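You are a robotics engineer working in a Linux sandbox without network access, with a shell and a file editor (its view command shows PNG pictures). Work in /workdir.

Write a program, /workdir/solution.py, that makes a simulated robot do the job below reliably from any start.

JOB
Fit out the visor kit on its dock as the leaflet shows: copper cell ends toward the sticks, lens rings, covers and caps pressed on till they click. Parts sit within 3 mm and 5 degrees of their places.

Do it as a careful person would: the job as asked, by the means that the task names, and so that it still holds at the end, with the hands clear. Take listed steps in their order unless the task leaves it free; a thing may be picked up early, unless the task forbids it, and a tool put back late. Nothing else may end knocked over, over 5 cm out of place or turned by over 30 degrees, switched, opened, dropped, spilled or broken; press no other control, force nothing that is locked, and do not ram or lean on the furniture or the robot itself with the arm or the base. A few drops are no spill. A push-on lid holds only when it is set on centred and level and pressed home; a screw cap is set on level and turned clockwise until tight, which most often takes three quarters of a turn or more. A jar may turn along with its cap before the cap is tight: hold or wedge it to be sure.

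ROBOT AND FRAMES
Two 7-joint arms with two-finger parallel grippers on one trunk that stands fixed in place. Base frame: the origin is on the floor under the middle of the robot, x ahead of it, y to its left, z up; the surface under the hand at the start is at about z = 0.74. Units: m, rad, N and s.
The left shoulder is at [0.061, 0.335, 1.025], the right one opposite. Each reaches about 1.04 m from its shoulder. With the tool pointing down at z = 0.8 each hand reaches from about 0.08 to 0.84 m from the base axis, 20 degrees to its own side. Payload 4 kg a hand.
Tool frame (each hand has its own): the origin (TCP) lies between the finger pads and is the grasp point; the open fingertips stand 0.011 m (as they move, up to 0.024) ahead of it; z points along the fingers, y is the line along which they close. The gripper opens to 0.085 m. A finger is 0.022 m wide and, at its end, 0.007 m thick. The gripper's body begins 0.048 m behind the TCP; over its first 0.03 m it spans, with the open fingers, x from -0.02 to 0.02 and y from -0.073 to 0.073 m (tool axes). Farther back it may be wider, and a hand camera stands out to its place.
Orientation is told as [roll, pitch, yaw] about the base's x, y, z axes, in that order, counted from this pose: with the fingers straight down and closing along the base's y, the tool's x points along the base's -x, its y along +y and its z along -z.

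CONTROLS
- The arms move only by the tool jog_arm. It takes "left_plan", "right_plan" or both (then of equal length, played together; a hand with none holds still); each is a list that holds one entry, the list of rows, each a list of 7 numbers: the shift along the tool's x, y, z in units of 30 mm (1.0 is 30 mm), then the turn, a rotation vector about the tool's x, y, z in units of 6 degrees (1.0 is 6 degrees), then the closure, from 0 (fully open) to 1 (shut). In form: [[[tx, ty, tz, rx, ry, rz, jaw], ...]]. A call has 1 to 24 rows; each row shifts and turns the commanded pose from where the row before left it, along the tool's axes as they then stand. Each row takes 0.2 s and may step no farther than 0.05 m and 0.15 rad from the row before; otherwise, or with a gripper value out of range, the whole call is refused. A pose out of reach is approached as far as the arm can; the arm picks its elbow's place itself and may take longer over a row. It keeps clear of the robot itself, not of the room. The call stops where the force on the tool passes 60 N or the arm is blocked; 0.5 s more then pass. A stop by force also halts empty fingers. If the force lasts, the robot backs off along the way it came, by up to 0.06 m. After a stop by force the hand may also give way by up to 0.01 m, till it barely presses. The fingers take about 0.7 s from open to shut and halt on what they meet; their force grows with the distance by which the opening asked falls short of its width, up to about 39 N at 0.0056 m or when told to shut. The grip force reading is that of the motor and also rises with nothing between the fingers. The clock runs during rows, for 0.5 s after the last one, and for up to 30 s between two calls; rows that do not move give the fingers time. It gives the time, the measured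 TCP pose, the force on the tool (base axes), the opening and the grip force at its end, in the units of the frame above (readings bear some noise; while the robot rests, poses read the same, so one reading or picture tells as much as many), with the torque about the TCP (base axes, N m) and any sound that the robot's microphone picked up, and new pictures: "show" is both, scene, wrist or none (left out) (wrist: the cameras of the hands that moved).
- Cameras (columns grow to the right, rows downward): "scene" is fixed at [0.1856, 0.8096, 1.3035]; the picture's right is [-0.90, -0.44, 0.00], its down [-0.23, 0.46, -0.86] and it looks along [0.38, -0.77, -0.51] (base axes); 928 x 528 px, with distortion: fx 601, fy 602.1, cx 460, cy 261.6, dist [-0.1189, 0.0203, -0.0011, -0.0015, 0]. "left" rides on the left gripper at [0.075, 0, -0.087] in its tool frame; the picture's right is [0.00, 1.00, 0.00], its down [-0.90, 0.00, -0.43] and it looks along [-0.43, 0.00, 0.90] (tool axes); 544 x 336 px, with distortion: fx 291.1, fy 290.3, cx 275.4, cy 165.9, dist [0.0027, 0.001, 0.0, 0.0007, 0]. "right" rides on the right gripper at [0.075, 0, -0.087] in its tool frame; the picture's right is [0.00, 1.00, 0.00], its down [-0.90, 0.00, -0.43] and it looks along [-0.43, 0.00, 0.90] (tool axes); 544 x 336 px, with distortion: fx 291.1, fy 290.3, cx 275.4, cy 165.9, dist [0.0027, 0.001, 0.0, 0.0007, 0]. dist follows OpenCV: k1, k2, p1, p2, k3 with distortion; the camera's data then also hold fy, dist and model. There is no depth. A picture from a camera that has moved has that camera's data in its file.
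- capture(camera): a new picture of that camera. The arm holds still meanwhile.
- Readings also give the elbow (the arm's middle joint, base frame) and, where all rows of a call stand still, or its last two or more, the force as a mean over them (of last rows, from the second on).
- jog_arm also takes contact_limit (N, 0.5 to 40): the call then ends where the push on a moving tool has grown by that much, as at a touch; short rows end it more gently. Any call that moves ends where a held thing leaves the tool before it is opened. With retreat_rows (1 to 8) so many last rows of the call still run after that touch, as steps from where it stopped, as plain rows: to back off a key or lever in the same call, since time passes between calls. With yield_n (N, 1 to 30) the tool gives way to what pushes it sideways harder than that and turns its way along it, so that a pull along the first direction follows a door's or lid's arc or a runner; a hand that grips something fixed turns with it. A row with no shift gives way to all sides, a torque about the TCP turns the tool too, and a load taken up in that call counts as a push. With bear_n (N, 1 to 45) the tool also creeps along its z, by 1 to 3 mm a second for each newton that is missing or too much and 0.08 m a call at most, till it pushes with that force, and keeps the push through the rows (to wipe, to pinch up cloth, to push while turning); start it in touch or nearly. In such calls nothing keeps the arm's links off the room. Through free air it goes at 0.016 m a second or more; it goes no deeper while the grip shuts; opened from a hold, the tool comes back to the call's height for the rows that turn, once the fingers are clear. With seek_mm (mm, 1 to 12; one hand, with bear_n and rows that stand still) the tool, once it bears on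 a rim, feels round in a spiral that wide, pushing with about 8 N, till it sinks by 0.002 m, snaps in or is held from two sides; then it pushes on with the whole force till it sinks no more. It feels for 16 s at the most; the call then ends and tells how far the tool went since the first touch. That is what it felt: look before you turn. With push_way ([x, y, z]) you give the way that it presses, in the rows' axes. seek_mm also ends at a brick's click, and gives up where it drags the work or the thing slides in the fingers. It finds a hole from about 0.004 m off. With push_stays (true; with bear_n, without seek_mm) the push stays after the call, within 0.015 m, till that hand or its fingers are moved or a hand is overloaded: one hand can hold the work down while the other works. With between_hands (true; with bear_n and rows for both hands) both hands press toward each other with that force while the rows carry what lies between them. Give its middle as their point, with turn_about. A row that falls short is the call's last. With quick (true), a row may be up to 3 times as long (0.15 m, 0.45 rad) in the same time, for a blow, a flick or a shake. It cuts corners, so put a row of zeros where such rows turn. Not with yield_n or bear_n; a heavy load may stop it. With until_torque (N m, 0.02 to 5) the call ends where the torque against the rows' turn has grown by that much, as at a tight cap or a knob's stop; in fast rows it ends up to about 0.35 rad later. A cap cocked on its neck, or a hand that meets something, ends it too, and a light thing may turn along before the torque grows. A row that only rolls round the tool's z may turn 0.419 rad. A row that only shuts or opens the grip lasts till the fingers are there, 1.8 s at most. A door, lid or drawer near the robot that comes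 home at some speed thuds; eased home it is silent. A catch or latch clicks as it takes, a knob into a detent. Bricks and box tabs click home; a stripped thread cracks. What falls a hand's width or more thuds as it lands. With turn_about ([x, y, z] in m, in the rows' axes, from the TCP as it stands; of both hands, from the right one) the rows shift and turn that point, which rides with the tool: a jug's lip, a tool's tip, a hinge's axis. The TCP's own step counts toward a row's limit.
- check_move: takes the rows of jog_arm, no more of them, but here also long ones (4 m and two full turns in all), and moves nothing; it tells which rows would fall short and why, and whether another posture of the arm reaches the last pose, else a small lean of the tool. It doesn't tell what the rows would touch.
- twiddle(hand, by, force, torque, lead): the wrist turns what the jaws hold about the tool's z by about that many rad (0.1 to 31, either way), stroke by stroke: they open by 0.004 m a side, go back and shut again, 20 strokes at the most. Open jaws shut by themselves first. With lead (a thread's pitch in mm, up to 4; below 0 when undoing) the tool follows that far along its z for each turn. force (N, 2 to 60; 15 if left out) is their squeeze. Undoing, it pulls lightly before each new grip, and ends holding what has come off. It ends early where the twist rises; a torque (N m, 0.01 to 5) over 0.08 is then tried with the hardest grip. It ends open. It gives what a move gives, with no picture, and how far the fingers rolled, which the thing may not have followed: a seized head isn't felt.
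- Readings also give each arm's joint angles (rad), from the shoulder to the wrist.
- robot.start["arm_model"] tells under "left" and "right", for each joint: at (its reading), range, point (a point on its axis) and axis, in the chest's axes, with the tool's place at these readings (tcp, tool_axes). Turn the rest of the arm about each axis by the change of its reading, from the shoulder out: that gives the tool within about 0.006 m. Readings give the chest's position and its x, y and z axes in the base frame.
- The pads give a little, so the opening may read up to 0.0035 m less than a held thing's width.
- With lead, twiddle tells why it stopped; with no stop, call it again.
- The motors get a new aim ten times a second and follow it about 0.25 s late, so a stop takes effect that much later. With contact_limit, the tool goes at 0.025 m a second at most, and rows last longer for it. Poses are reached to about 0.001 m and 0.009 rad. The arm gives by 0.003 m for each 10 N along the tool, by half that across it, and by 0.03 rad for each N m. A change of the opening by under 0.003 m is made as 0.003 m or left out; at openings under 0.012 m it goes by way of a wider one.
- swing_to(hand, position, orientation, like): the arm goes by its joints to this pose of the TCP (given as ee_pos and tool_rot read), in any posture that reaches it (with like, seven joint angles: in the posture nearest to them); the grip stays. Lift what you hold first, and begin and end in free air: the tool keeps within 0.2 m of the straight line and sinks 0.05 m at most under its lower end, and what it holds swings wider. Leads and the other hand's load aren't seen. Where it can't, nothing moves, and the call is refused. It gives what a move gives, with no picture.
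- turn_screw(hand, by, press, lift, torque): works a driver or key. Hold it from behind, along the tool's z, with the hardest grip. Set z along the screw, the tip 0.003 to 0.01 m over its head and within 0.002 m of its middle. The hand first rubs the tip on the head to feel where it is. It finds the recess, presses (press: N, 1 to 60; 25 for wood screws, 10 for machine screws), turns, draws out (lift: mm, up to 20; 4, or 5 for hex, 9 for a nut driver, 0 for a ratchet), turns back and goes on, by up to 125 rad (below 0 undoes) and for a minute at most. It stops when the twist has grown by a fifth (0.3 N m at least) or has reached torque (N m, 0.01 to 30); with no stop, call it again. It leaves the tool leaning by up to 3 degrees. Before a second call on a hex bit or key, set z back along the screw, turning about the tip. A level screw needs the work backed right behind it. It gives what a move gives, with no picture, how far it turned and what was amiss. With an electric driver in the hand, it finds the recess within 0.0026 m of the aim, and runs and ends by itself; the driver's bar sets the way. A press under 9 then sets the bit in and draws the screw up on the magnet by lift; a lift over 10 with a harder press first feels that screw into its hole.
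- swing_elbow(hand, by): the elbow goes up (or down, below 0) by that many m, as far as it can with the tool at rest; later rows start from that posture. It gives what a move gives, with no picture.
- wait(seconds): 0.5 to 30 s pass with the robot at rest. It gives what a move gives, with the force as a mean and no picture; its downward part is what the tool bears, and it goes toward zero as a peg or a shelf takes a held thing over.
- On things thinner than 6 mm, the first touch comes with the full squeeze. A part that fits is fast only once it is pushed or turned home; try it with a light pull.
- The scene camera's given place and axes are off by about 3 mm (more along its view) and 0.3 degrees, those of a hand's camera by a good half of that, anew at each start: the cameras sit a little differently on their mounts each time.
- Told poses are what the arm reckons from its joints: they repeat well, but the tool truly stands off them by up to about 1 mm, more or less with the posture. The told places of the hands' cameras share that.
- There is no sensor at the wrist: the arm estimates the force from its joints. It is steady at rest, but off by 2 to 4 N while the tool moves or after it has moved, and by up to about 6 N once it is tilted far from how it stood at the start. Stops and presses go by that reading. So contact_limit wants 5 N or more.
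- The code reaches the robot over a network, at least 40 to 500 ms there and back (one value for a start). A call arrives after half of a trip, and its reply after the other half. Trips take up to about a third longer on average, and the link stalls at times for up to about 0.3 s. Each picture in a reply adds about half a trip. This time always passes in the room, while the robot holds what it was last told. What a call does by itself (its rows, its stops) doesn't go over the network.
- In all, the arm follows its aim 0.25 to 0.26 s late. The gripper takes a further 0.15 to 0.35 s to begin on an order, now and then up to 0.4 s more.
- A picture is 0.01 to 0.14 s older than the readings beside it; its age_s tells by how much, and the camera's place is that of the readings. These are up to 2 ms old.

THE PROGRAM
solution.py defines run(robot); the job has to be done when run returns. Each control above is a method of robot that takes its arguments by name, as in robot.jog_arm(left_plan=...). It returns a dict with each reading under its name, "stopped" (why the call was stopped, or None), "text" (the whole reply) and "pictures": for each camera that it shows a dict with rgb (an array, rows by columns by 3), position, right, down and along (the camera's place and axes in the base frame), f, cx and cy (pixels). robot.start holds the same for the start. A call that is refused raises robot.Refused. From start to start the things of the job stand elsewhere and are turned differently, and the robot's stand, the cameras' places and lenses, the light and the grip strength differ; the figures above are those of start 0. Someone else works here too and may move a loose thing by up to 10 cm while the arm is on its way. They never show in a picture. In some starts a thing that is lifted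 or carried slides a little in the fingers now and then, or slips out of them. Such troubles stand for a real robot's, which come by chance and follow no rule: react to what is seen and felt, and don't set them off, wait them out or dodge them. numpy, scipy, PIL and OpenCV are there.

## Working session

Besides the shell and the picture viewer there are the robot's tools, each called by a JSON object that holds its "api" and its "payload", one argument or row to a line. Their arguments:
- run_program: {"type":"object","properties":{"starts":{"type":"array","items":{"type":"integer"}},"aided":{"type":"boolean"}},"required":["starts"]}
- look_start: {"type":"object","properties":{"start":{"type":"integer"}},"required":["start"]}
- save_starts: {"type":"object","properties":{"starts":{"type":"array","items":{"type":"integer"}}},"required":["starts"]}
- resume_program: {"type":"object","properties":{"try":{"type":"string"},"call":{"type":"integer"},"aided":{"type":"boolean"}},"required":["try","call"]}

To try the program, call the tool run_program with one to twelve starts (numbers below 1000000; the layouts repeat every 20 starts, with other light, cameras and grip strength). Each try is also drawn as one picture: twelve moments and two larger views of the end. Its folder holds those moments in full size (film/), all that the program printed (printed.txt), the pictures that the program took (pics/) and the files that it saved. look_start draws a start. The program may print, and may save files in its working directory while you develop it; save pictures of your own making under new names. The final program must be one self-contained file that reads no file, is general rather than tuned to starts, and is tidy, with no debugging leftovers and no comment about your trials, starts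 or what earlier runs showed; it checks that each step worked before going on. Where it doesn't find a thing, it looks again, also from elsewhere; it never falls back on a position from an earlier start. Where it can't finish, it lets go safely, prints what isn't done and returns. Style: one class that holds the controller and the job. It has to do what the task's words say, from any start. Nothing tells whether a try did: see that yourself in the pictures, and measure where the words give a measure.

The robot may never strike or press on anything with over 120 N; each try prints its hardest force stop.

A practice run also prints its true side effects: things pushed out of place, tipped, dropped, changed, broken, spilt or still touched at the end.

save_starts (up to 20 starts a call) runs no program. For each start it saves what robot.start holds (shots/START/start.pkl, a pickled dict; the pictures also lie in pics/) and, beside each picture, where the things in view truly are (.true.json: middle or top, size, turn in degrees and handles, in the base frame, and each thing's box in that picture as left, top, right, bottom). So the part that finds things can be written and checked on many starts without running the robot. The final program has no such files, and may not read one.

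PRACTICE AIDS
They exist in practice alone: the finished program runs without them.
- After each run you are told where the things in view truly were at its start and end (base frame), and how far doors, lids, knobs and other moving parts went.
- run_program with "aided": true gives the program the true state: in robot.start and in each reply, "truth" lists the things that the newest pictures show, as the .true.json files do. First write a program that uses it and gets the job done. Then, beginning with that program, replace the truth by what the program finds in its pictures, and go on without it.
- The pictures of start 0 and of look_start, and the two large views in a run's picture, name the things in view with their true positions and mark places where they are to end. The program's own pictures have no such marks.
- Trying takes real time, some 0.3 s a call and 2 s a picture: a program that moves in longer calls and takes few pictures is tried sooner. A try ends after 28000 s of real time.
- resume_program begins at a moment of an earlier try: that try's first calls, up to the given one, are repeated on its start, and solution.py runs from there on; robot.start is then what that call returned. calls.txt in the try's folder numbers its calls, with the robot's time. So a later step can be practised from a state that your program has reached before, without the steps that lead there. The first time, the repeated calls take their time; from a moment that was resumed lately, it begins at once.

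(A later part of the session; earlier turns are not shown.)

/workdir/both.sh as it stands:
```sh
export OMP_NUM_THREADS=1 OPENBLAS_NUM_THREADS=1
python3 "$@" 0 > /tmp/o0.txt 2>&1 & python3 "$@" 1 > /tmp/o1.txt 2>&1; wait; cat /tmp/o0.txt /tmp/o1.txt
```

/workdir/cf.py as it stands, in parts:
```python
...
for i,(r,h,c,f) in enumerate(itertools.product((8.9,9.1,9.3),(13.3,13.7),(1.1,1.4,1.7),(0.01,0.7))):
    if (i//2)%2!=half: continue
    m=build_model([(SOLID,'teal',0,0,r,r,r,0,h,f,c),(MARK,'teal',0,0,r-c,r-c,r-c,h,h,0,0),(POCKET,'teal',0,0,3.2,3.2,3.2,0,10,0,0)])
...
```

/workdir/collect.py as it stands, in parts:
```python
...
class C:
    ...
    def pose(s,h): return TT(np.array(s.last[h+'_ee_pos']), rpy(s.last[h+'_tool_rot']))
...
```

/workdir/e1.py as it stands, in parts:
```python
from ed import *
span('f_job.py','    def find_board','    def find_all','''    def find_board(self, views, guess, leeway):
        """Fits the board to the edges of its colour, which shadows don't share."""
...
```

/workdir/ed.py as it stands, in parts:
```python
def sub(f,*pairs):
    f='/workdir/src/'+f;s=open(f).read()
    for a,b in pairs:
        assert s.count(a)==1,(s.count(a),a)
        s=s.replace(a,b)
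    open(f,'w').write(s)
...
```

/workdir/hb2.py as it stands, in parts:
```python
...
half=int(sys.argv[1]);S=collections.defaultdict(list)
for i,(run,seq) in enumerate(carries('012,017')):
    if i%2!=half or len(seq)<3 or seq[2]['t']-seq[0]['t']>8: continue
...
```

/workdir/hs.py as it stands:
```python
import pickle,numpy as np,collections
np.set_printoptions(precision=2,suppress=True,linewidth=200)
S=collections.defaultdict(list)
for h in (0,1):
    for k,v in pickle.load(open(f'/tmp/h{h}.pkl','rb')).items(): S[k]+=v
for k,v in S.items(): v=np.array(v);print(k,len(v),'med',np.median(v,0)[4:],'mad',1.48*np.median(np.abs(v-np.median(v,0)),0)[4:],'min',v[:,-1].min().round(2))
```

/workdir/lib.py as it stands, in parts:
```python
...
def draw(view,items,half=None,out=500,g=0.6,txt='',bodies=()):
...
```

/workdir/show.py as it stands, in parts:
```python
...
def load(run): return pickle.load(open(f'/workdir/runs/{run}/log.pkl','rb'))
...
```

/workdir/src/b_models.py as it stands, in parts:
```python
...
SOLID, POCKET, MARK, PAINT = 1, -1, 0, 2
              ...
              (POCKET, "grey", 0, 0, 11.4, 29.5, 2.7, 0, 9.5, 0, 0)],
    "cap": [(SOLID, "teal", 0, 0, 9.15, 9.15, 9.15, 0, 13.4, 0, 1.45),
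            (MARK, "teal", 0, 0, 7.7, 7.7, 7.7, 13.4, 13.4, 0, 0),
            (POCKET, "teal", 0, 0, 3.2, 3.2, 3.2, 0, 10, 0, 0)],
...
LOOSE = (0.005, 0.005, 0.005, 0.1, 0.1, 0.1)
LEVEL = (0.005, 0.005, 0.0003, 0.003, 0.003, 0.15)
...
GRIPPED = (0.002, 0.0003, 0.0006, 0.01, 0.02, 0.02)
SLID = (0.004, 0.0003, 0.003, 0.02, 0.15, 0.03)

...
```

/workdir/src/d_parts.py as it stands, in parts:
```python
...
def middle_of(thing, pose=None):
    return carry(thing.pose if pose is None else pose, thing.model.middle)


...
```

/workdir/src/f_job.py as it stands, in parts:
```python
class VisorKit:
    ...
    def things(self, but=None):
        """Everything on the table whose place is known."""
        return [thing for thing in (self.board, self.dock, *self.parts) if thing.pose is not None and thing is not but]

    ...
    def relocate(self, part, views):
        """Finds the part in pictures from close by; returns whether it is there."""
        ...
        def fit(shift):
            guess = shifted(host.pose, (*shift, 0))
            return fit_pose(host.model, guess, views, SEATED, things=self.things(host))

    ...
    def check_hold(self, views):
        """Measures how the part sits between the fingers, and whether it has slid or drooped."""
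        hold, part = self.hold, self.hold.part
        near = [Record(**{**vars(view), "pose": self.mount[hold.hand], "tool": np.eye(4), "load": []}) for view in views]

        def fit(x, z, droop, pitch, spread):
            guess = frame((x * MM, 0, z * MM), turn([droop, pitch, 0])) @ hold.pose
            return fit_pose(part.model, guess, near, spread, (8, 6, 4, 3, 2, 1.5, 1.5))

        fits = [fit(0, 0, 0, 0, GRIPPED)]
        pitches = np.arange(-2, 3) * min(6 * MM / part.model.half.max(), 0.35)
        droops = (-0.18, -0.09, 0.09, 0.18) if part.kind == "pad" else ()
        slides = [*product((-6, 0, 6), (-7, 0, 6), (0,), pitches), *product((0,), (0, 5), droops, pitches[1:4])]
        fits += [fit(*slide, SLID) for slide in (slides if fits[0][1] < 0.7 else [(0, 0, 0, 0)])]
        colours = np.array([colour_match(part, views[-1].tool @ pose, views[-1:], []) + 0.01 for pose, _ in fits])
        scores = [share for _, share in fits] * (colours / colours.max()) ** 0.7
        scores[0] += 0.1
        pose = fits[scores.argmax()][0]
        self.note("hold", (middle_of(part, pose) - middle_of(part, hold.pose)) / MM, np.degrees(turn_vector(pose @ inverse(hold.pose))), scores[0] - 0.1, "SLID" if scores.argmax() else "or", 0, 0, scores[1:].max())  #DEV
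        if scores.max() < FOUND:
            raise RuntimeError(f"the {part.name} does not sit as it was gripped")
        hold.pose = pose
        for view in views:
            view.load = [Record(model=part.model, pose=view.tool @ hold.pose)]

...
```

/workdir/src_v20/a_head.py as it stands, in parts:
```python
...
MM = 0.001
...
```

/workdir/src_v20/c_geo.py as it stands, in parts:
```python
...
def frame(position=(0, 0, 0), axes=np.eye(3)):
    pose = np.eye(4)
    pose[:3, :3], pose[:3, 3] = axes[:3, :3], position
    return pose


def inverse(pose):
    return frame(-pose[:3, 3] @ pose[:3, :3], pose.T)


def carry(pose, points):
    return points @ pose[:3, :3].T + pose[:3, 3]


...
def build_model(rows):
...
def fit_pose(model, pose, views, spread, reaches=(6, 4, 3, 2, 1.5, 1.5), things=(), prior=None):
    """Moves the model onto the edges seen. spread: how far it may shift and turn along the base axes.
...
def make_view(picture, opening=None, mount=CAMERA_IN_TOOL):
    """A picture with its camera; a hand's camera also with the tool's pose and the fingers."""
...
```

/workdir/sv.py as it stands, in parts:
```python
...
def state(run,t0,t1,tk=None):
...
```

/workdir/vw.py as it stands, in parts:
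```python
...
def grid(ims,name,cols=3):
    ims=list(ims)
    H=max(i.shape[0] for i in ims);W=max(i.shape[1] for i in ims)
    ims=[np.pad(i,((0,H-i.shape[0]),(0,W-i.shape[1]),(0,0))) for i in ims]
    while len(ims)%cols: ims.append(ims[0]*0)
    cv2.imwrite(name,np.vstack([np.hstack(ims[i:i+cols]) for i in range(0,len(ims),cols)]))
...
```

```bash
cd /workdir && cat > c1.py <<'E'
from sv import *
det.VERB=0;ims=[]
for run,t in (('017_30',632),('017_23',679)):
    L=pickle.load(open(f'runs/017_start{run[4:]}/log.pkl','rb'));es=[e for e in L if e['t']<=t+.6][-2:]
    k,vs,es=state(run,es[0]['t'],es[1]['t']);tcp=vs[-1].tool[:3,3]
    th=min([p for p in k.parts if p.name=='cap' and p.pose is not None],key=lambda p:np.linalg.norm((middle_of(p)-tcp)[:2]))
    k.relocate(th,vs);print(middle_of(th)*1000,th.handled,[u['centre'] for u in es[-1]['truth'] if u['name'] in('stick cap','visor kit board')],k.board.pose[:3,3]*1000,carry(inverse(k.board.pose),middle_of(th))*1000)
    ims+=[draw(v,[(th.model,th.pose),(k.board.model,k.board.pose)],out=380,half=40,bodies=k.things(th)) for v in vs]
grid(ims,'v/a.png',4)
E
python3 c1.py
```

```text
[ 804.17 -297.47  758.13] False [[0.628, 0.15, 0.793], [0.801, -0.298, 0.749], [0.649, 0.02, 0.75]] [692.43  23.56 739.98] [323.5  104.36  18.15]
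[ 704.06 -271.33  758.48] False [[0.608, 0.351, 0.747], [0.703, -0.273, 0.756], [0.641, -0.029, 0.75]] [639.42 -27.16 739.92] [244.05  65.09  18.56]
```

View /workdir/v/a.png

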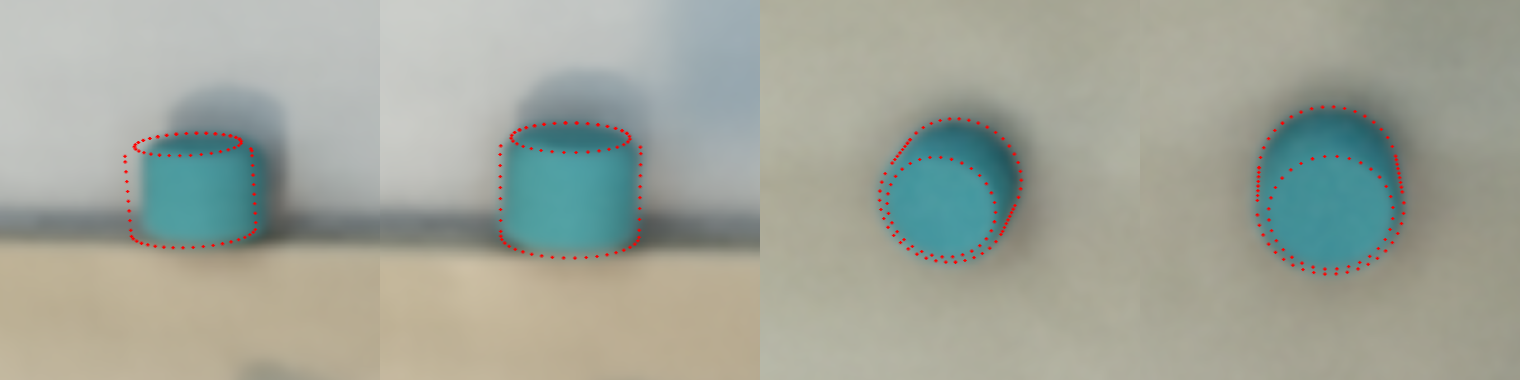

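```bash
cd /workdir && cat > cf2.py <<'E'
from sv import *
import itertools
det.VERB=0;half=int(sys.argv[1]);D=[]
for f in sorted(glob.glob('runs/01[27]*/notes.txt')+glob.glob('runs/02*/notes.txt')):
    d=f[:-10];L=pickle.load(open(d+'/log.pkl','rb'))
    for l in open(f):
        w=l.split()
        if w[1:3]!=['relocated','cap']: continue
        t=float(w[0]);es=[e for e in L if e['t']<=t+.6][-2:]
        if not es[0]['truth']: continue
        vs=[make_view(e['pic'],e['opening'],e['mount']) for e in es]
        u=min([u for u in es[-1]['truth'] if u['name']=='stick cap'],key=lambda u:np.linalg.norm(u['centre']-vs[-1].tool[:3,3]))
        if u['tilt']==0: D.append((frame((*u['centre'][:2],.749 if u['centre'][2]>.751 else .74)),vs))
for i,(r,h,c) in enumerate(itertools.product((9.15,9.3,9.45),(13.4,13.8,14.2),(1.2,1.45,1.7))):
    if i%2!=half: continue
    m=build_model([(SOLID,'teal',0,0,r,r,r,0,h,0,c),(MARK,'teal',0,0,r-c,r-c,r-c,h,h,0,0),(POCKET,'teal',0,0,3.2,3.2,3.2,0,10,0,0)]);o=[]
    for P,vs in D:
        a,sa=fit_pose(m,P,vs,LEVEL);b,sb=fit_pose(m,P,vs,LOOSE);o.append([sa,sb,(b-P)[2,3]/MM])
    print(r,h,c,len(D),np.mean(o,0).round(2),np.std(o,0).round(2))
E
bash both.sh cf2.py | sort | awk '{print}' ; sed -i 's/for i,(r,h,c,f) in enumerate(itertools.product(.*/for i,(r,h,c,f) in enumerate(itertools.product((9.15,9.3),(13.4,13.8),(1.45,1.7),(0,))):/; s/if (i\/\/2)%2!=half/if i%2!=half/' cf.py; bash both.sh cf.py | sort | tail -8
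```

```text
9.15 13.4 1.2 29 [0.84 0.85 0.7 ] [0.07 0.06 0.86]
9.15 13.4 1.45 29 [0.79 0.8  0.93] [0.08 0.07 0.9 ]
9.15 13.4 1.7 29 [0.72 0.75 1.18] [0.07 0.07 1.02]
9.15 13.8 1.2 29 [0.84 0.86 0.36] [0.07 0.06 0.88]
9.15 13.8 1.45 29 [0.8  0.81 0.58] [0.07 0.07 0.93]
9.15 13.8 1.7 29 [0.73 0.75 0.84] [0.07 0.07 1.04]
9.15 14.2 1.2 29 [0.85 0.86 0.03] [0.07 0.06 0.86]
9.15 14.2 1.45 29 [0.81 0.82 0.26] [0.08 0.07 0.92]
9.15 14.2 1.7 29 [0.73 0.76 0.49] [0.06 0.07 1.03]
9.3 13.4 1.2 29 [0.87 0.88 0.2 ] [0.07 0.05 0.97]
9.3 13.4 1.45 29 [0.84 0.85 0.35] [0.06 0.05 0.96]
9.3 13.4 1.7 29 [0.8  0.82 0.62] [0.06 0.05 1.04]
9.3 13.8 1.2 29 [ 0.87  0.88 -0.11] [0.07 0.05 1.  ]
9.3 13.8 1.45 29 [0.84 0.86 0.01] [0.06 0.05 0.99]
9.3 13.8 1.7 29 [0.8  0.82 0.28] [0.06 0.04 1.04]
9.3 14.2 1.2 29 [ 0.87  0.88 -0.4 ] [0.07 0.05 0.99]
9.3 14.2 1.45 29 [ 0.84  0.86 -0.28] [0.07 0.05 1.  ]
9.3 14.2 1.7 29 [ 0.79  0.82 -0.04] [0.06 0.04 1.05]
9.45 13.4 1.2 29 [ 0.87  0.88 -0.08] [0.07 0.05 1.04]
9.45 13.4 1.45 29 [ 0.86  0.87 -0.04] [0.06 0.04 1.08]
9.45 13.4 1.7 29 [0.83 0.84 0.13] [0.05 0.04 1.14]
9.45 13.8 1.2 29 [ 0.86  0.87 -0.36] [0.05 0.05 1.05]
9.45 13.8 1.45 29 [ 0.86  0.87 -0.31] [0.06 0.04 1.09]
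9.45 13.8 1.7 29 [ 0.82  0.84 -0.14] [0.05 0.04 1.16]
9.45 14.2 1.2 29 [ 0.84  0.86 -0.63] [0.05 0.05 1.05]
9.45 14.2 1.45 29 [ 0.85  0.86 -0.56] [0.06 0.05 1.11]
9.45 14.2 1.7 29 [ 0.81  0.84 -0.42] [0.06 0.04 1.18]
9.15 13.4 1.45 0 [ 0.73  0.73 -0.56 -0.01 -0.69  0.17 -0.28] [0.1  0.1  0.49 0.1  0.58 0.59 0.42]
9.15 13.4 1.7 0 [ 0.76  0.76 -0.5  -0.12 -0.17 -0.64 -1.72] [0.1  0.08 0.5  0.12 0.59 0.7  0.48]
9.15 13.8 1.45 0 [ 0.7   0.74 -0.5   0.13 -1.07  0.93 -0.82] [0.1  0.1  0.49 0.13 0.6  0.6  0.45]
9.15 13.8 1.7 0 [ 0.73  0.77 -0.44  0.   -0.52  0.08 -2.25] [0.09 0.09 0.5  0.12 0.59 0.62 0.56]
9.3 13.4 1.45 0 [ 0.69  0.72 -0.71  0.14 -1.34  1.04  0.11] [0.09 0.11 0.49 0.15 0.58 0.7  0.41]
9.3 13.4 1.7 0 [ 0.71  0.74 -0.62 -0.   -0.88  0.32 -1.25] [0.1  0.09 0.49 0.12 0.58 0.65 0.42]
9.3 13.8 1.45 0 [ 0.64  0.73 -0.61  0.24 -1.62  1.63 -0.48] [0.08 0.09 0.5  0.2  0.9  1.34 0.46]
9.3 13.8 1.7 0 [ 0.69  0.75 -0.57  0.14 -1.17  0.94 -1.84] [0.09 0.08 0.5  0.11 0.59 0.79 0.52]
```

```bash
cd /workdir && python3 - <<'E'
from ed import *
sub('b_models.py',('''(SOLID, "teal", 0, 0, 9.15, 9.15, 9.15, 0, 13.4, 0, 1.45),
            (MARK, "teal", 0, 0, 7.7, 7.7, 7.7, 13.4, 13.4, 0, 0),''','''(SOLID, "teal", 0, 0, 9.25, 9.25, 9.25, 0, 13.5, 0.7, 1.45),
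            (MARK, "teal", 0, 0, 7.8, 7.8, 7.8, 13.5, 13.5, 0, 0),'''))
E
bash both.sh cb.py | awk '{print}' | grep -v -E "err [01]\.. tilt (90/90|180/180)" ; sed -i "s/carries('012,017')/carries('012,017,020')/" hb2.py;  bash both.sh hb2.py | grep -E "cap|^20"; python3 hs.py
```

```text
017_23 746 sc 0.81 other 0.81 err 2.1 tilt 0/0 
017_28 544 sc 0.80 other 0.80 err 0.7 tilt 0/0 
017_30 632 sc 0.57 other 0.41 err 9.8 tilt 90/90 yaw -1/-94
017_36 765 sc 0.79 other 0.79 err 1.8 tilt 0/0 
017_38 580 sc 0.82 other 0.82 err 0.6 tilt 0/0 
020_47 648 sc 0.73 other 0.70 err 2.4 tilt 0/0 
020_58 1247 sc 0.75 other 0.72 err 0.1 tilt 0/0 
22 [0.57 0.75 0.82] 4.7283642292022705
017_23 679 sc 0.78 other 0.78 err 2.0 tilt 0/0 
017_23 795 sc 0.80 other 0.75 err 0.6 tilt 0/0 
017_30 728 sc 0.54 other 0.39 err 9.8 tilt 90/90 yaw -1/88
017_32 1027 sc 0.81 other 0.79 err 0.7 tilt 0/0 
020_47 702 sc 0.69 other 0.68 err 1.1 tilt 0/0 
020_50 795 sc 0.77 other 0.57 err 3.3 tilt 179/180 
020_52 721 sc 0.80 other 0.80 err 1.1 tilt 0/0 
020_54 668 sc 0.69 other 0.66 err 0.9 tilt 0/0 
23 [0.54 0.69 0.81] 5.589188814163208
1217 662 cap [ 0. -0.  1. -0.] -> [ 4. -0. -5.  2.] 0.39 SLID 0.52 0.49 or 0.58
122 550 cap [-1.  1. -1.  0.] -> [ 2.  1. -5. -1.] 0.63 SLID 0.78 0.75 or 0.71
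1723 880 cap [ -3.   1.   2. -43.] -> [-0.  1.  1.  0.] 0.28 SLID 0.57 0.55 SLID 0.67
1725 534 cap [ -0.  -0. -11.  -6.] -> [ 13.  -0. -15.  -0.] 0.29 SLID 0.73 0.63 or 0.65
1728 641 cap [ 1.  0. -0. -0.] -> [ 2.  0. -2. -0.] 0.61 SLID 0.73 0.72 or 0.70
1732 1041 cap [ 0. -1. -0. -0.] -> [ 1. -1. -3. -0.] 0.46 SLID 0.58 0.71 or 0.75
1736 777 cap [-2. -1. -0.  0.] -> [ 1. -1. -2.  0.] 0.51 SLID 0.65 0.79 or 0.78
2043 136 ring [ 0. -1. -5. -0.] -> [ 0. -1.  0. -0.] 0.54 SLID 0.73 0.79 or 0.78
2047 357 cell [-2. -1.  0.  0.] -> [-2. -1.  1.  0.] 0.79 or 0.83 0.79 or 0.83
2058 1046 cover [-1.  1. -0. -0.] -> [-1.  1. -2.  5.] 0.65 SLID 0.78 0.74 or 0.62
2058 1303 cap [-1. -0. -0. -0.] -> [-0. -0. -1. -0.] 0.56 SLID 0.67 0.81 or 0.78
2043 378 cell [-3.  0. -1.  0.] -> [-3.  0. -0.  0.] 0.86 or 0.85 0.85 or 0.82
2047 224 pad [ 1. -0. -1. -0.] -> [ 1. -0. -2.  3.] 0.43 SLID 0.61 0.43 SLID 0.69
2050 341 pad [  1.   0.   2. -10.] -> [  1.   1.  -7. -10.] 0.48 SLID 0.67 0.66 or 0.66
2054 131 ring [ 2. -0. -0.  1.] -> [ 0. -0.  3.  0.] 0.80 or 0.79 0.80 or 0.79
2054 231 pad [-1.  1.  1. -4.] -> [-1.  1.  0. -4.] 0.58 or 0.68 0.56 or 0.65
2058 1087 cover [ 1. -0.  1. -1.] -> [ 0. -0.  0. -0.] 0.59 SLID 0.72 0.59 or 0.69
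visor 24 med [-0.31  0.32 -0.98  0.19  0.69] mad [0.97 0.91 0.27 0.29 0.05] min 0.53
ring 48 med [-0.52 -0.02  0.45  0.09  0.8 ] mad [0.61 0.51 0.45 0.36 0.04] min 0.7
wand 54 med [-0.48 -0.2  -0.14  0.46  0.78] mad [0.83 0.53 0.59 0.42 0.06] min 0.62
cell 58 med [-0.42  0.08  0.32  0.    0.86] mad [0.8  1.   0.54 0.   0.06] min 0.38
cover 42 med [-0.09 -0.08 -0.62  0.02  0.71] mad [0.96 0.6  0.53 0.85 0.08] min 0.46
cap 40 med [ 0.41 -0.08 -0.69  0.01  0.76] mad [0.87 0.51 0.67 0.42 0.07] min 0.42
pack 21 med [-0.03 -0.    0.45 -0.12  0.88] mad [0.54 0.4  0.3  0.38 0.04] min 0.83
pad 25 med [-0.19  0.12  0.3   0.08  0.7 ] mad [0.57 0.81 0.58 0.6  0.07] min 0.43
```

```bash
cd /workdir && python3 - <<'E'
from ed import *
sub('b_models.py',('SLID = (0.004, 0.0003, 0.003, 0.02, 0.15, 0.03)','SLID = (0.0005, 0.0003, 0.004, 0.02, 0.1, 0.03)'))
sub('f_job.py',('''        slides = [*product((-6, 0, 6), (-7, 0, 6), (0,), pitches), *product((0,), (0, 5), droops, pitches[1:4])]
        fits += [fit(*slide, SLID) for slide in (slides if fits[0][1] < 0.7 else [(0, 0, 0, 0)])]
''','''        slides = [*product([0], range(-12, 10, 4), [0], pitches), *product([0], (0, 5), droops, pitches[1:4])]
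        fits += [fit(*slide, SLID) for slide in (slides if fits[0][1] < 0.7 else [(0, 0, 0, 0)])]
        fits += [fit(x, 0, 0, 0, GRIPPED) for x in (-6, 6) if fits[0][1] < 0.7]
'''))
E
bash both.sh hb2.py; python3 hs.py
```

```text
1213 207 pad [ 1.  0. -0.  0.] -> [-2.  0.  1.  2.] 0.46 or 0.49 0.45 SLID 0.55
1217 240 pad [-0.  0.  7. -1.] -> [-0.  0.  1.  1.] 0.46 SLID 0.62 0.61 or 0.63
122 457 cover [ 2.  0.  0. -8.] -> [ 2.  0. -2.  1.] 0.45 SLID 0.72 0.77 or 0.77
127 220 pad [-1.  0. -1.  0.] -> [-0.  0. -2.  3.] 0.53 SLID 0.74 0.71 or 0.71
129 525 cover [ 1.  1. -2. -4.] -> [ 0.  1. -2. -4.] 0.67 or 0.68 0.70 or 0.67
1723 880 cap [ -3.   1.   2. -43.] -> [  4.   0.  -6. -24.] 0.28 SLID 0.47 0.43 or 0.48
1725 534 cap [ -0.  -0. -11.  -6.] -> [  9.  -0. -11.  -5.] 0.31 SLID 0.67 0.58 or 0.62
1732 364 cell [-3. -1. -0.  0.] -> [-2. -1.  1.  0.] 0.93 or 0.95 0.93 or 0.94
2043 136 ring [ 0. -1. -5. -0.] -> [ 0. -1.  0. -0.] 0.56 SLID 0.74 0.78 or 0.78
2047 357 cell [-2. -1.  0.  0.] -> [-2. -1.  1.  0.] 0.79 or 0.82 0.79 or 0.83
2058 1046 cover [-1.  1. -0. -0.] -> [-1.  1. -2.  4.] 0.66 SLID 0.79 0.74 or 0.67
1212 417 cell [-2. -1. -0.  0.] -> [-2. -1.  1.  0.] 0.82 or 0.87 0.80 or 0.84
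1213 73 visor [ 0.  1.  1. -0.] -> [-0.  1. -1. -0.] 0.54 SLID 0.67 0.66 or 0.65
1213 251 wand [ 0. -0. -1. -1.] -> [ 2. -1. -3.  0.] 0.62 SLID 0.77 0.77 or 0.77
1214 438 cover [ 1.  0. -2. -5.] -> [ 1.  0. -1. -3.] 0.74 or 0.78 0.78 or 0.79
129 248 pad [ 1.  1.  7. -8.] -> [ 1. -1. -3. -4.] 0.36 SLID 0.59 0.58 or 0.60
1728 121 visor [-1.  0.  1. -0.] -> [-0.  0. -1. -0.] 0.49 SLID 0.62 0.62 or 0.62
1732 429 cell [ 1.  0. -5.  0.] -> [-0.  0.  0.  0.] 0.65 SLID 0.76 0.82 or 0.82
1738 223 pad [ 1.  1.  6. -0.] -> [ 0.  1. -0.  1.] 0.43 SLID 0.60 0.56 or 0.65
2043 378 cell [-3.  0. -1.  0.] -> [-3.  0. -0.  0.] 0.86 or 0.85 0.85 or 0.85
2050 341 pad [  1.   0.   2. -10.] -> [  1.   1.  -7. -10.] 0.49 SLID 0.67 0.65 or 0.65
2054 131 ring [ 2. -0. -0.  1.] -> [ 0. -0.  3.  0.] 0.80 or 0.80 0.80 or 0.80
2054 231 pad [-1.  1.  1. -4.] -> [-1.  1.  0. -4.] 0.57 or 0.66 0.55 or 0.64
2058 1087 cover [ 1. -0.  1. -1.] -> [ 1. -0. -1. -0.] 0.57 SLID 0.69 0.59 SLID 0.72
visor 24 med [-0.31  0.41 -0.98  0.14  0.7 ] mad [0.97 0.9  0.24 0.35 0.05] min 0.59
ring 48 med [-0.52 -0.02  0.45  0.09  0.8 ] mad [0.61 0.51 0.45 0.36 0.04] min 0.7
wand 54 med [-0.48 -0.2  -0.14  0.46  0.78] mad [0.83 0.53 0.59 0.46 0.06] min 0.62
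cell 58 med [-0.42  0.05  0.32  0.    0.86] mad [0.78 0.97 0.51 0.   0.06] min 0.48
cover 42 med [-0.09 -0.08 -0.62  0.02  0.71] mad [0.98 0.58 0.48 0.85 0.08] min 0.49
cap 40 med [ 0.18 -0.08 -0.51 -0.01  0.76] mad [0.76 0.51 0.48 0.46 0.08] min 0.39
pack 21 med [-0.03 -0.    0.45 -0.12  0.89] mad [0.54 0.4  0.3  0.38 0.05] min 0.83
pad 25 med [-0.11  0.11  0.22  0.08  0.71] mad [0.43 0.84 0.47 0.6  0.05] min 0.44
```

```bash
cd /workdir && ls && wc -l src/*.py
```

```text
ba.py
bd.py
both.sh
build.py
c1.py
cache.py
cache0.pkl
cache1.pkl
cam.py
cb.py
cc.py
cf.py
cf2.py
close.py
collect.py
colours.pkl
cr.py
cr2.py
det.py
dims.py
dk.py
dv.py
e1.py
e2.py
ed.py
hb.py
hb2.py
hb3.py
hb4.py
hs.py
kin.py
lib.py
mounts.pkl
ms.py
offline.py
pics
poses.pkl
resume.py
runs
shots
show.py
sim.py
solution.py
sq.py
src
src_v17
src_v20
st.py
start0
sv.py
t.py
tab.py
tr.py
v
vw.py
x1.py
x2.py
x3.py
   17 src/a_head.py
  130 src/b_models.py
  326 src/c_geo.py
  111 src/d_parts.py
  200 src/e_find.py
  890 src/f_job.py
   17 src/r_state.py
   27 src/z_aided.py
   30 src/z_debug.py
 1748 total
```

```bash
cd /workdir && cat src/a_head.py src/b_models.py
```

```text
"""Fits out the visor kit on its dock.

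Every part has a small solid model. The models are found in the hand cameras' pictures, fitted
to the edges seen there, and used to plan grips that touch nothing else.
"""
from collections import Counter
from functools import lru_cache
from itertools import product
from types import SimpleNamespace as Record

import cv2
import numpy as np
from scipy.spatial import ConvexHull
from scipy.spatial.transform import Rotation

MM = 0.001
UP = np.array([0.0, 0.0, 1.0])
TABLE_TOP = 0.74
WIDE_OPEN = 0.0853
HANDS = {"left": 1, "right": -1}
OTHER_HAND = {"left": "right", "right": "left"}
SHOULDERS = {hand: np.array([0.06, 0.33 * side, 1.025]) for hand, side in HANDS.items()}
WRIST_TO_TOOL = 0.3095
ELBOW_RADIUS = 0.065
POINTING_DOWN = np.diag([-1.0, 1.0, -1.0])

# A model is a list of upright prisms, in mm from the middle of the thing's foot: (role, colour,
# x, y, half width, half length, corner radius, bottom, top, chamfer below, chamfer above).
SOLID, POCKET, MARK, PAINT = 1, -1, 0, 2
BAYS = ((0, 22, 89.3, 47.1), (0, -53, 36, 11), (-130, 0, 21.2, 66.2), (130, 0, 21.2, 66.2))
PRISMS = {
    "board": [(SOLID, "wood", 0, 0, 370, 150, 0, 0, 9, 0, 0),
              *[(SOLID, "wood", x + side, y, half, 3, 0, 9, top, 0, 0) for x in (-325, 325) for y in (-1.6, -37.6)
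                for side, half, top in ((0, 11, 13.9), (-9.25, 1.75, 20.5), (9.25, 1.75, 20.5))]],
    "dock": [(SOLID, "dark", 0, 0, 164.8, 78, 0, 0, 23, 1.3, 0),
             *[(POCKET, "dark", *bay, 0, 13, 23, 0, 0) for bay in BAYS],
             *[(MARK, "gold", x + d, y, 1.9, 1.9, 1.9, 13.8, 13.8, 0, 0) for x, y, _, _ in BAYS for d in (-6, 6)]],
    "visor": [(SOLID, "white", 0, 0, 88.1, 46.1, 22.5, 0, 54.3, 7, 0),
              (POCKET, "grey", 0, 0, 84.3, 42.4, 18.6, 45, 54.3, 0, 0),
              *[(SOLID, "dark", x, 2, 23.8, 23.8, 23.8, 46.4, 47, 0, 0) for x in (-32, 32)],
              *[(SOLID, "dark", x, 2, 20, 20, 20, 47, 56, 0, 0) for x in (-32, 32)],
              (PAINT, "orange", 0, -27, 7, 7, 7, 45, 45, 0, 0)],
    "pad": [(SOLID, "dark", 0, 0, 88, 46, 22.6, 8, 25.5, 0, 3.6),
            (SOLID, "dark", 0, 0, 83.3, 41.8, 17.2, 0, 8, 0, 0),
            (POCKET, "dark", 0, 0, 73.1, 31.2, 7.2, 0, 25.5, 0, 2.5),
            (MARK, "orange", 0, -38.4, 15, 7.4, 0, 25.2, 25.2, 0, 0)],
    "wand": [(SOLID, "white", 0, 0, 19.85, 64.8, 8.1, 0, 20.1, 3.8, 0.3),
             (SOLID, "dark", 0, -28, 10.6, 28.8, 4, 21, 25.6, 0, 2),
             (POCKET, "dark", 0, -28, 8.7, 26.7, 0, 7.5, 25.6, 0, 0),
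             (MARK, "dark", 0, 42, 8.8, 8.8, 8.8, 20.9, 20.9, 0, 0),
             *[(MARK, "dark", x, 18, 3.8, 3.8, 3.8, 20.9, 20.9, 0, 0) for x in (-8, 8)],
             (SOLID, "steel", 0, 42, 2.9, 2.9, 2.9, 22, 30.5, 0, 0)],
    "cell": [(SOLID, "green", 0, 0, 6.8, 6.8, 6.8, 0, 32.7, 0, 0),
             (SOLID, "orange", 0, 0, 6.9, 6.9, 6.9, 32.7, 48.6, 0, 0)],
    "cover": [(SOLID, "grey", 0, 0, 13.9, 32, 5.2, 0, 11.9, 0, 1.2),
              (MARK, "grey", 0, 0, 12.8, 30.9, 4.1, 11.8, 11.8, 0, 0),
              (MARK, "grey", 0, 0, 13.9, 32, 5.2, 10.7, 10.7, 0, 0),
              (POCKET, "grey", 0, 0, 11.4, 29.5, 2.7, 0, 9.5, 0, 0)],
    "cap": [(SOLID, "teal", 0, 0, 9.25, 9.25, 9.25, 0, 13.5, 0.7, 1.45),
            (MARK, "teal", 0, 0, 7.8, 7.8, 7.8, 13.5, 13.5, 0, 0),
            (POCKET, "teal", 0, 0, 3.2, 3.2, 3.2, 0, 10, 0, 0)],
    "ring": [(SOLID, "tint", 0, 0, 24.4, 24.4, 24.4, 0, 13.5, 0, 0.9),
             (POCKET, "glass", 0, 0, 17.3, 17.3, 17.3, 0, 13.5, 0, 0),
             (POCKET, "glass", 0, 0, 20.4, 20.4, 20.4, 0, 10.5, 0, 0)],
    "pack": [(SOLID, "yellow", 0, 0, 34.9, 10, 4.2, 0, 48.5, 3, 1.5),
             *[(MARK, "dot", x, 0, 1.3, 1.3, 1.3, 48.7, 48.7, 0, 0) for x in (-12, -4, 4, 12)]],
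    "jaws": [(SOLID, "dark", 0, 18.6, 10.9, 30, 5.1, *z, 0.01, 0.01) for z in ((42.62, 49.27), (-49.27, -42.62))],
    "slab": [(SOLID, "grey", 0, 0, 2000, 2000, 0, -500, 0, 0, 0)],
    "leaflet": [(SOLID, "grey", 0, 40, 265, 40, 0, 0, 310, 0, 0)],
    "hand": [(SOLID, "dark", 20, 0, 90, 75, 40, -20, 450, 0, 0)],
}
ROUND = ("cell", "cap", "ring")

# How a colour shows, as the logarithms of red over green, blue over green and brightness over
# the picture's white: (middle, leeway).
COLOURS = {
    "blue": ((-0.58, 0.57, -0.5), (0.3, 0.25, 0.9)), "red": ((0.75, 0, -0.6), (0.4, 0.25, 0.9)),
    "teal": ((-1.05, 0.07, -0.5), (0.45, 0.22, 0.9)), "green": ((-0.68, -0.28, -0.6), (0.32, 0.2, 0.9)),
    "orange": ((0.32, -0.72, -0.4), (0.22, 0.4, 0.9)), "yellow": ((0.06, -0.83, -0.2), (0.18, 0.33, 0.9)),
    "wood": ((0.03, -0.17, -0.2), (0.16, 0.13, 0.6)), "white": ((-0.11, 0.06, 0.15), (0.2, 0.17, 0.45)),
    "grey": ((-0.18, 0.12, -0.5), (0.2, 0.17, 0.42)), "dark": ((-0.18, 0.15, -1.25), (0.28, 0.22, 0.6)),
}

# How far a fit may shift (m) and turn (rad) a thing along the base's axes.
LOOSE = (0.005, 0.005, 0.005, 0.1, 0.1, 0.1)
LEVEL = (0.005, 0.005, 0.0003, 0.003, 0.003, 0.15)
SEATED = (0.002, 0.002, 0.001, 0.01, 0.01, 0.02)

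# The same along the tool's axes, for a part that sits as it was gripped and for one that has slid.
GRIPPED = (0.002, 0.0003, 0.0006, 0.01, 0.02, 0.02)
SLID = (0.0005, 0.0003, 0.004, 0.02, 0.1, 0.03)

# How things may lie, as turns in degrees: the ways to expect, and those left by a fall.
FLAT, OVER, ON_SIDE, ON_END = (0, 0, 0), (180, 0, 0), (-90, 0, 0), (0, 90, 0)
USUAL = {"cell": [ON_SIDE], "cap": [FLAT, ON_SIDE, OVER], "pack": [FLAT, ON_SIDE, ON_END]}
FALLEN = {"cell": [FLAT, OVER], "ring": [OVER, ON_SIDE], "cover": [OVER, ON_END], "pad": [OVER],
          "wand": [ON_END, (0, -90, 0), OVER]}

# By how many degrees a part may be tipped and set down; it falls the rest of a quarter turn.
TIPPING = {"cap": (90, 75, 62), "cell": (90, 70, 50)}

# By how many degrees a part that can only be gripped by its top and foot is leant, to topple onto its foot.
TOPPLING = 36

# Dark spots that tell a part's ends apart: their places in mm, and which way their face looks.
SPOTS = {"cap": ([(0, 0, 0)], -1), "pack": ([(x, 0, 48.5) for x in (-12, -4, 4, 12)], 1)}

# The least score of a match that counts as a find, and the least that needs no further search.
FOUND, SURE = 0.3, 0.55

# How many moves and retries one step of the leaflet may take.
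ATTEMPTS = 16

# Rounds of pictures over the table: (lean of the tool, the camera's x, its y for the left hand and the right).
SWEEPS = [(0.4, (0.52, 0.72), (0.1, 0.36), (-0.09, -0.31)),
          (0.3, (0.44, 0.64), (0.2, 0.46), (0.0, -0.24)),
          (0.55, (0.58, 0.76), (0.0, 0.28), (-0.17, -0.34))]

# Where a part is gripped as it normally lies, in mm: (x, y, height of the fingertips,
# direction of closing in degrees, width, how much that grip is disliked).
GRIPS = {
    "visor": [(x, 2, 48.3, 0, 40, 0) for x in (-32, 32)],
    "pad": [(0, -38.5, 12, 90, 15, 0), (0, 38.5, 12, 90, 15, 0), (80.5, 0, 11, 0, 15, 0.6), (-80.5, 0, 11, 0, 15, 0.6)],
    "wand": [(0, y, 12, 0, 40, abs(y) / 100) for y in (-10, -25, -38, -50)] + [(0, -14, 21, 0, 21, 4)],
    "cell": [(0, y, 4.2, 0, 14, abs(y) / 25) for y in (0, -7, 7, -14, 14)]
            + [(x, 0, 2, 90, 49, 1.5 + abs(x) / 5) for x in (0, -6, 6)],
    "cover": [(0, y, 2.5, 0, 28, abs(y) / 25) for y in (0, -7, 7, -14, 14)] + [(0, 0, 2.5, 90, 64, 1)],
    "cap": [(side * np.sin(np.radians(angle)), -side * np.cos(np.radians(angle)), 3, angle, 19, abs(side) / 4)
            for angle in range(0, 180, 15) for side in (0, -4, 4)],
    "ring": [(0, 0, 3, angle, 49, 0) for angle in range(0, 180, 15)],
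    "pack": [(x, 0, z, 90, 20, abs(x) / 30 + (z - 30) / 20) for x in (0, -12, 12) for z in (30, 37)]
            + [(0, 0, 28, 0, 70, 0.4)],
}

# The leaflet's steps: (part, the kind of thing that takes it, the seats on that in mm,
# how deep it goes in, whether it clicks).
STEPS = [
    ("visor", "dock", [(0, 22, 13.5)], 10, False),
    ("blue ring", "visor", [(-32, 2, 49.2)], 8, True),
    ("red ring", "visor", [(32, 2, 49.2)], 8, True),
    ("pad", "visor", [(0, 0, 46.3)], 10, False),
    ("wand", "dock", [(-130, 0, 13.5), (130, 0, 13.5)], 10, False),
    ("cell", "wand", [(0, -28, 19.4)], 12, False),
    ("cover", "wand", [(0, -28, 20.2)], 6, True),
    ("cap", "wand", [(0, 42, 23.4)], 7, True),
    ("pack", "dock", [(0, -53, 13.5)], 10, False),
]
```

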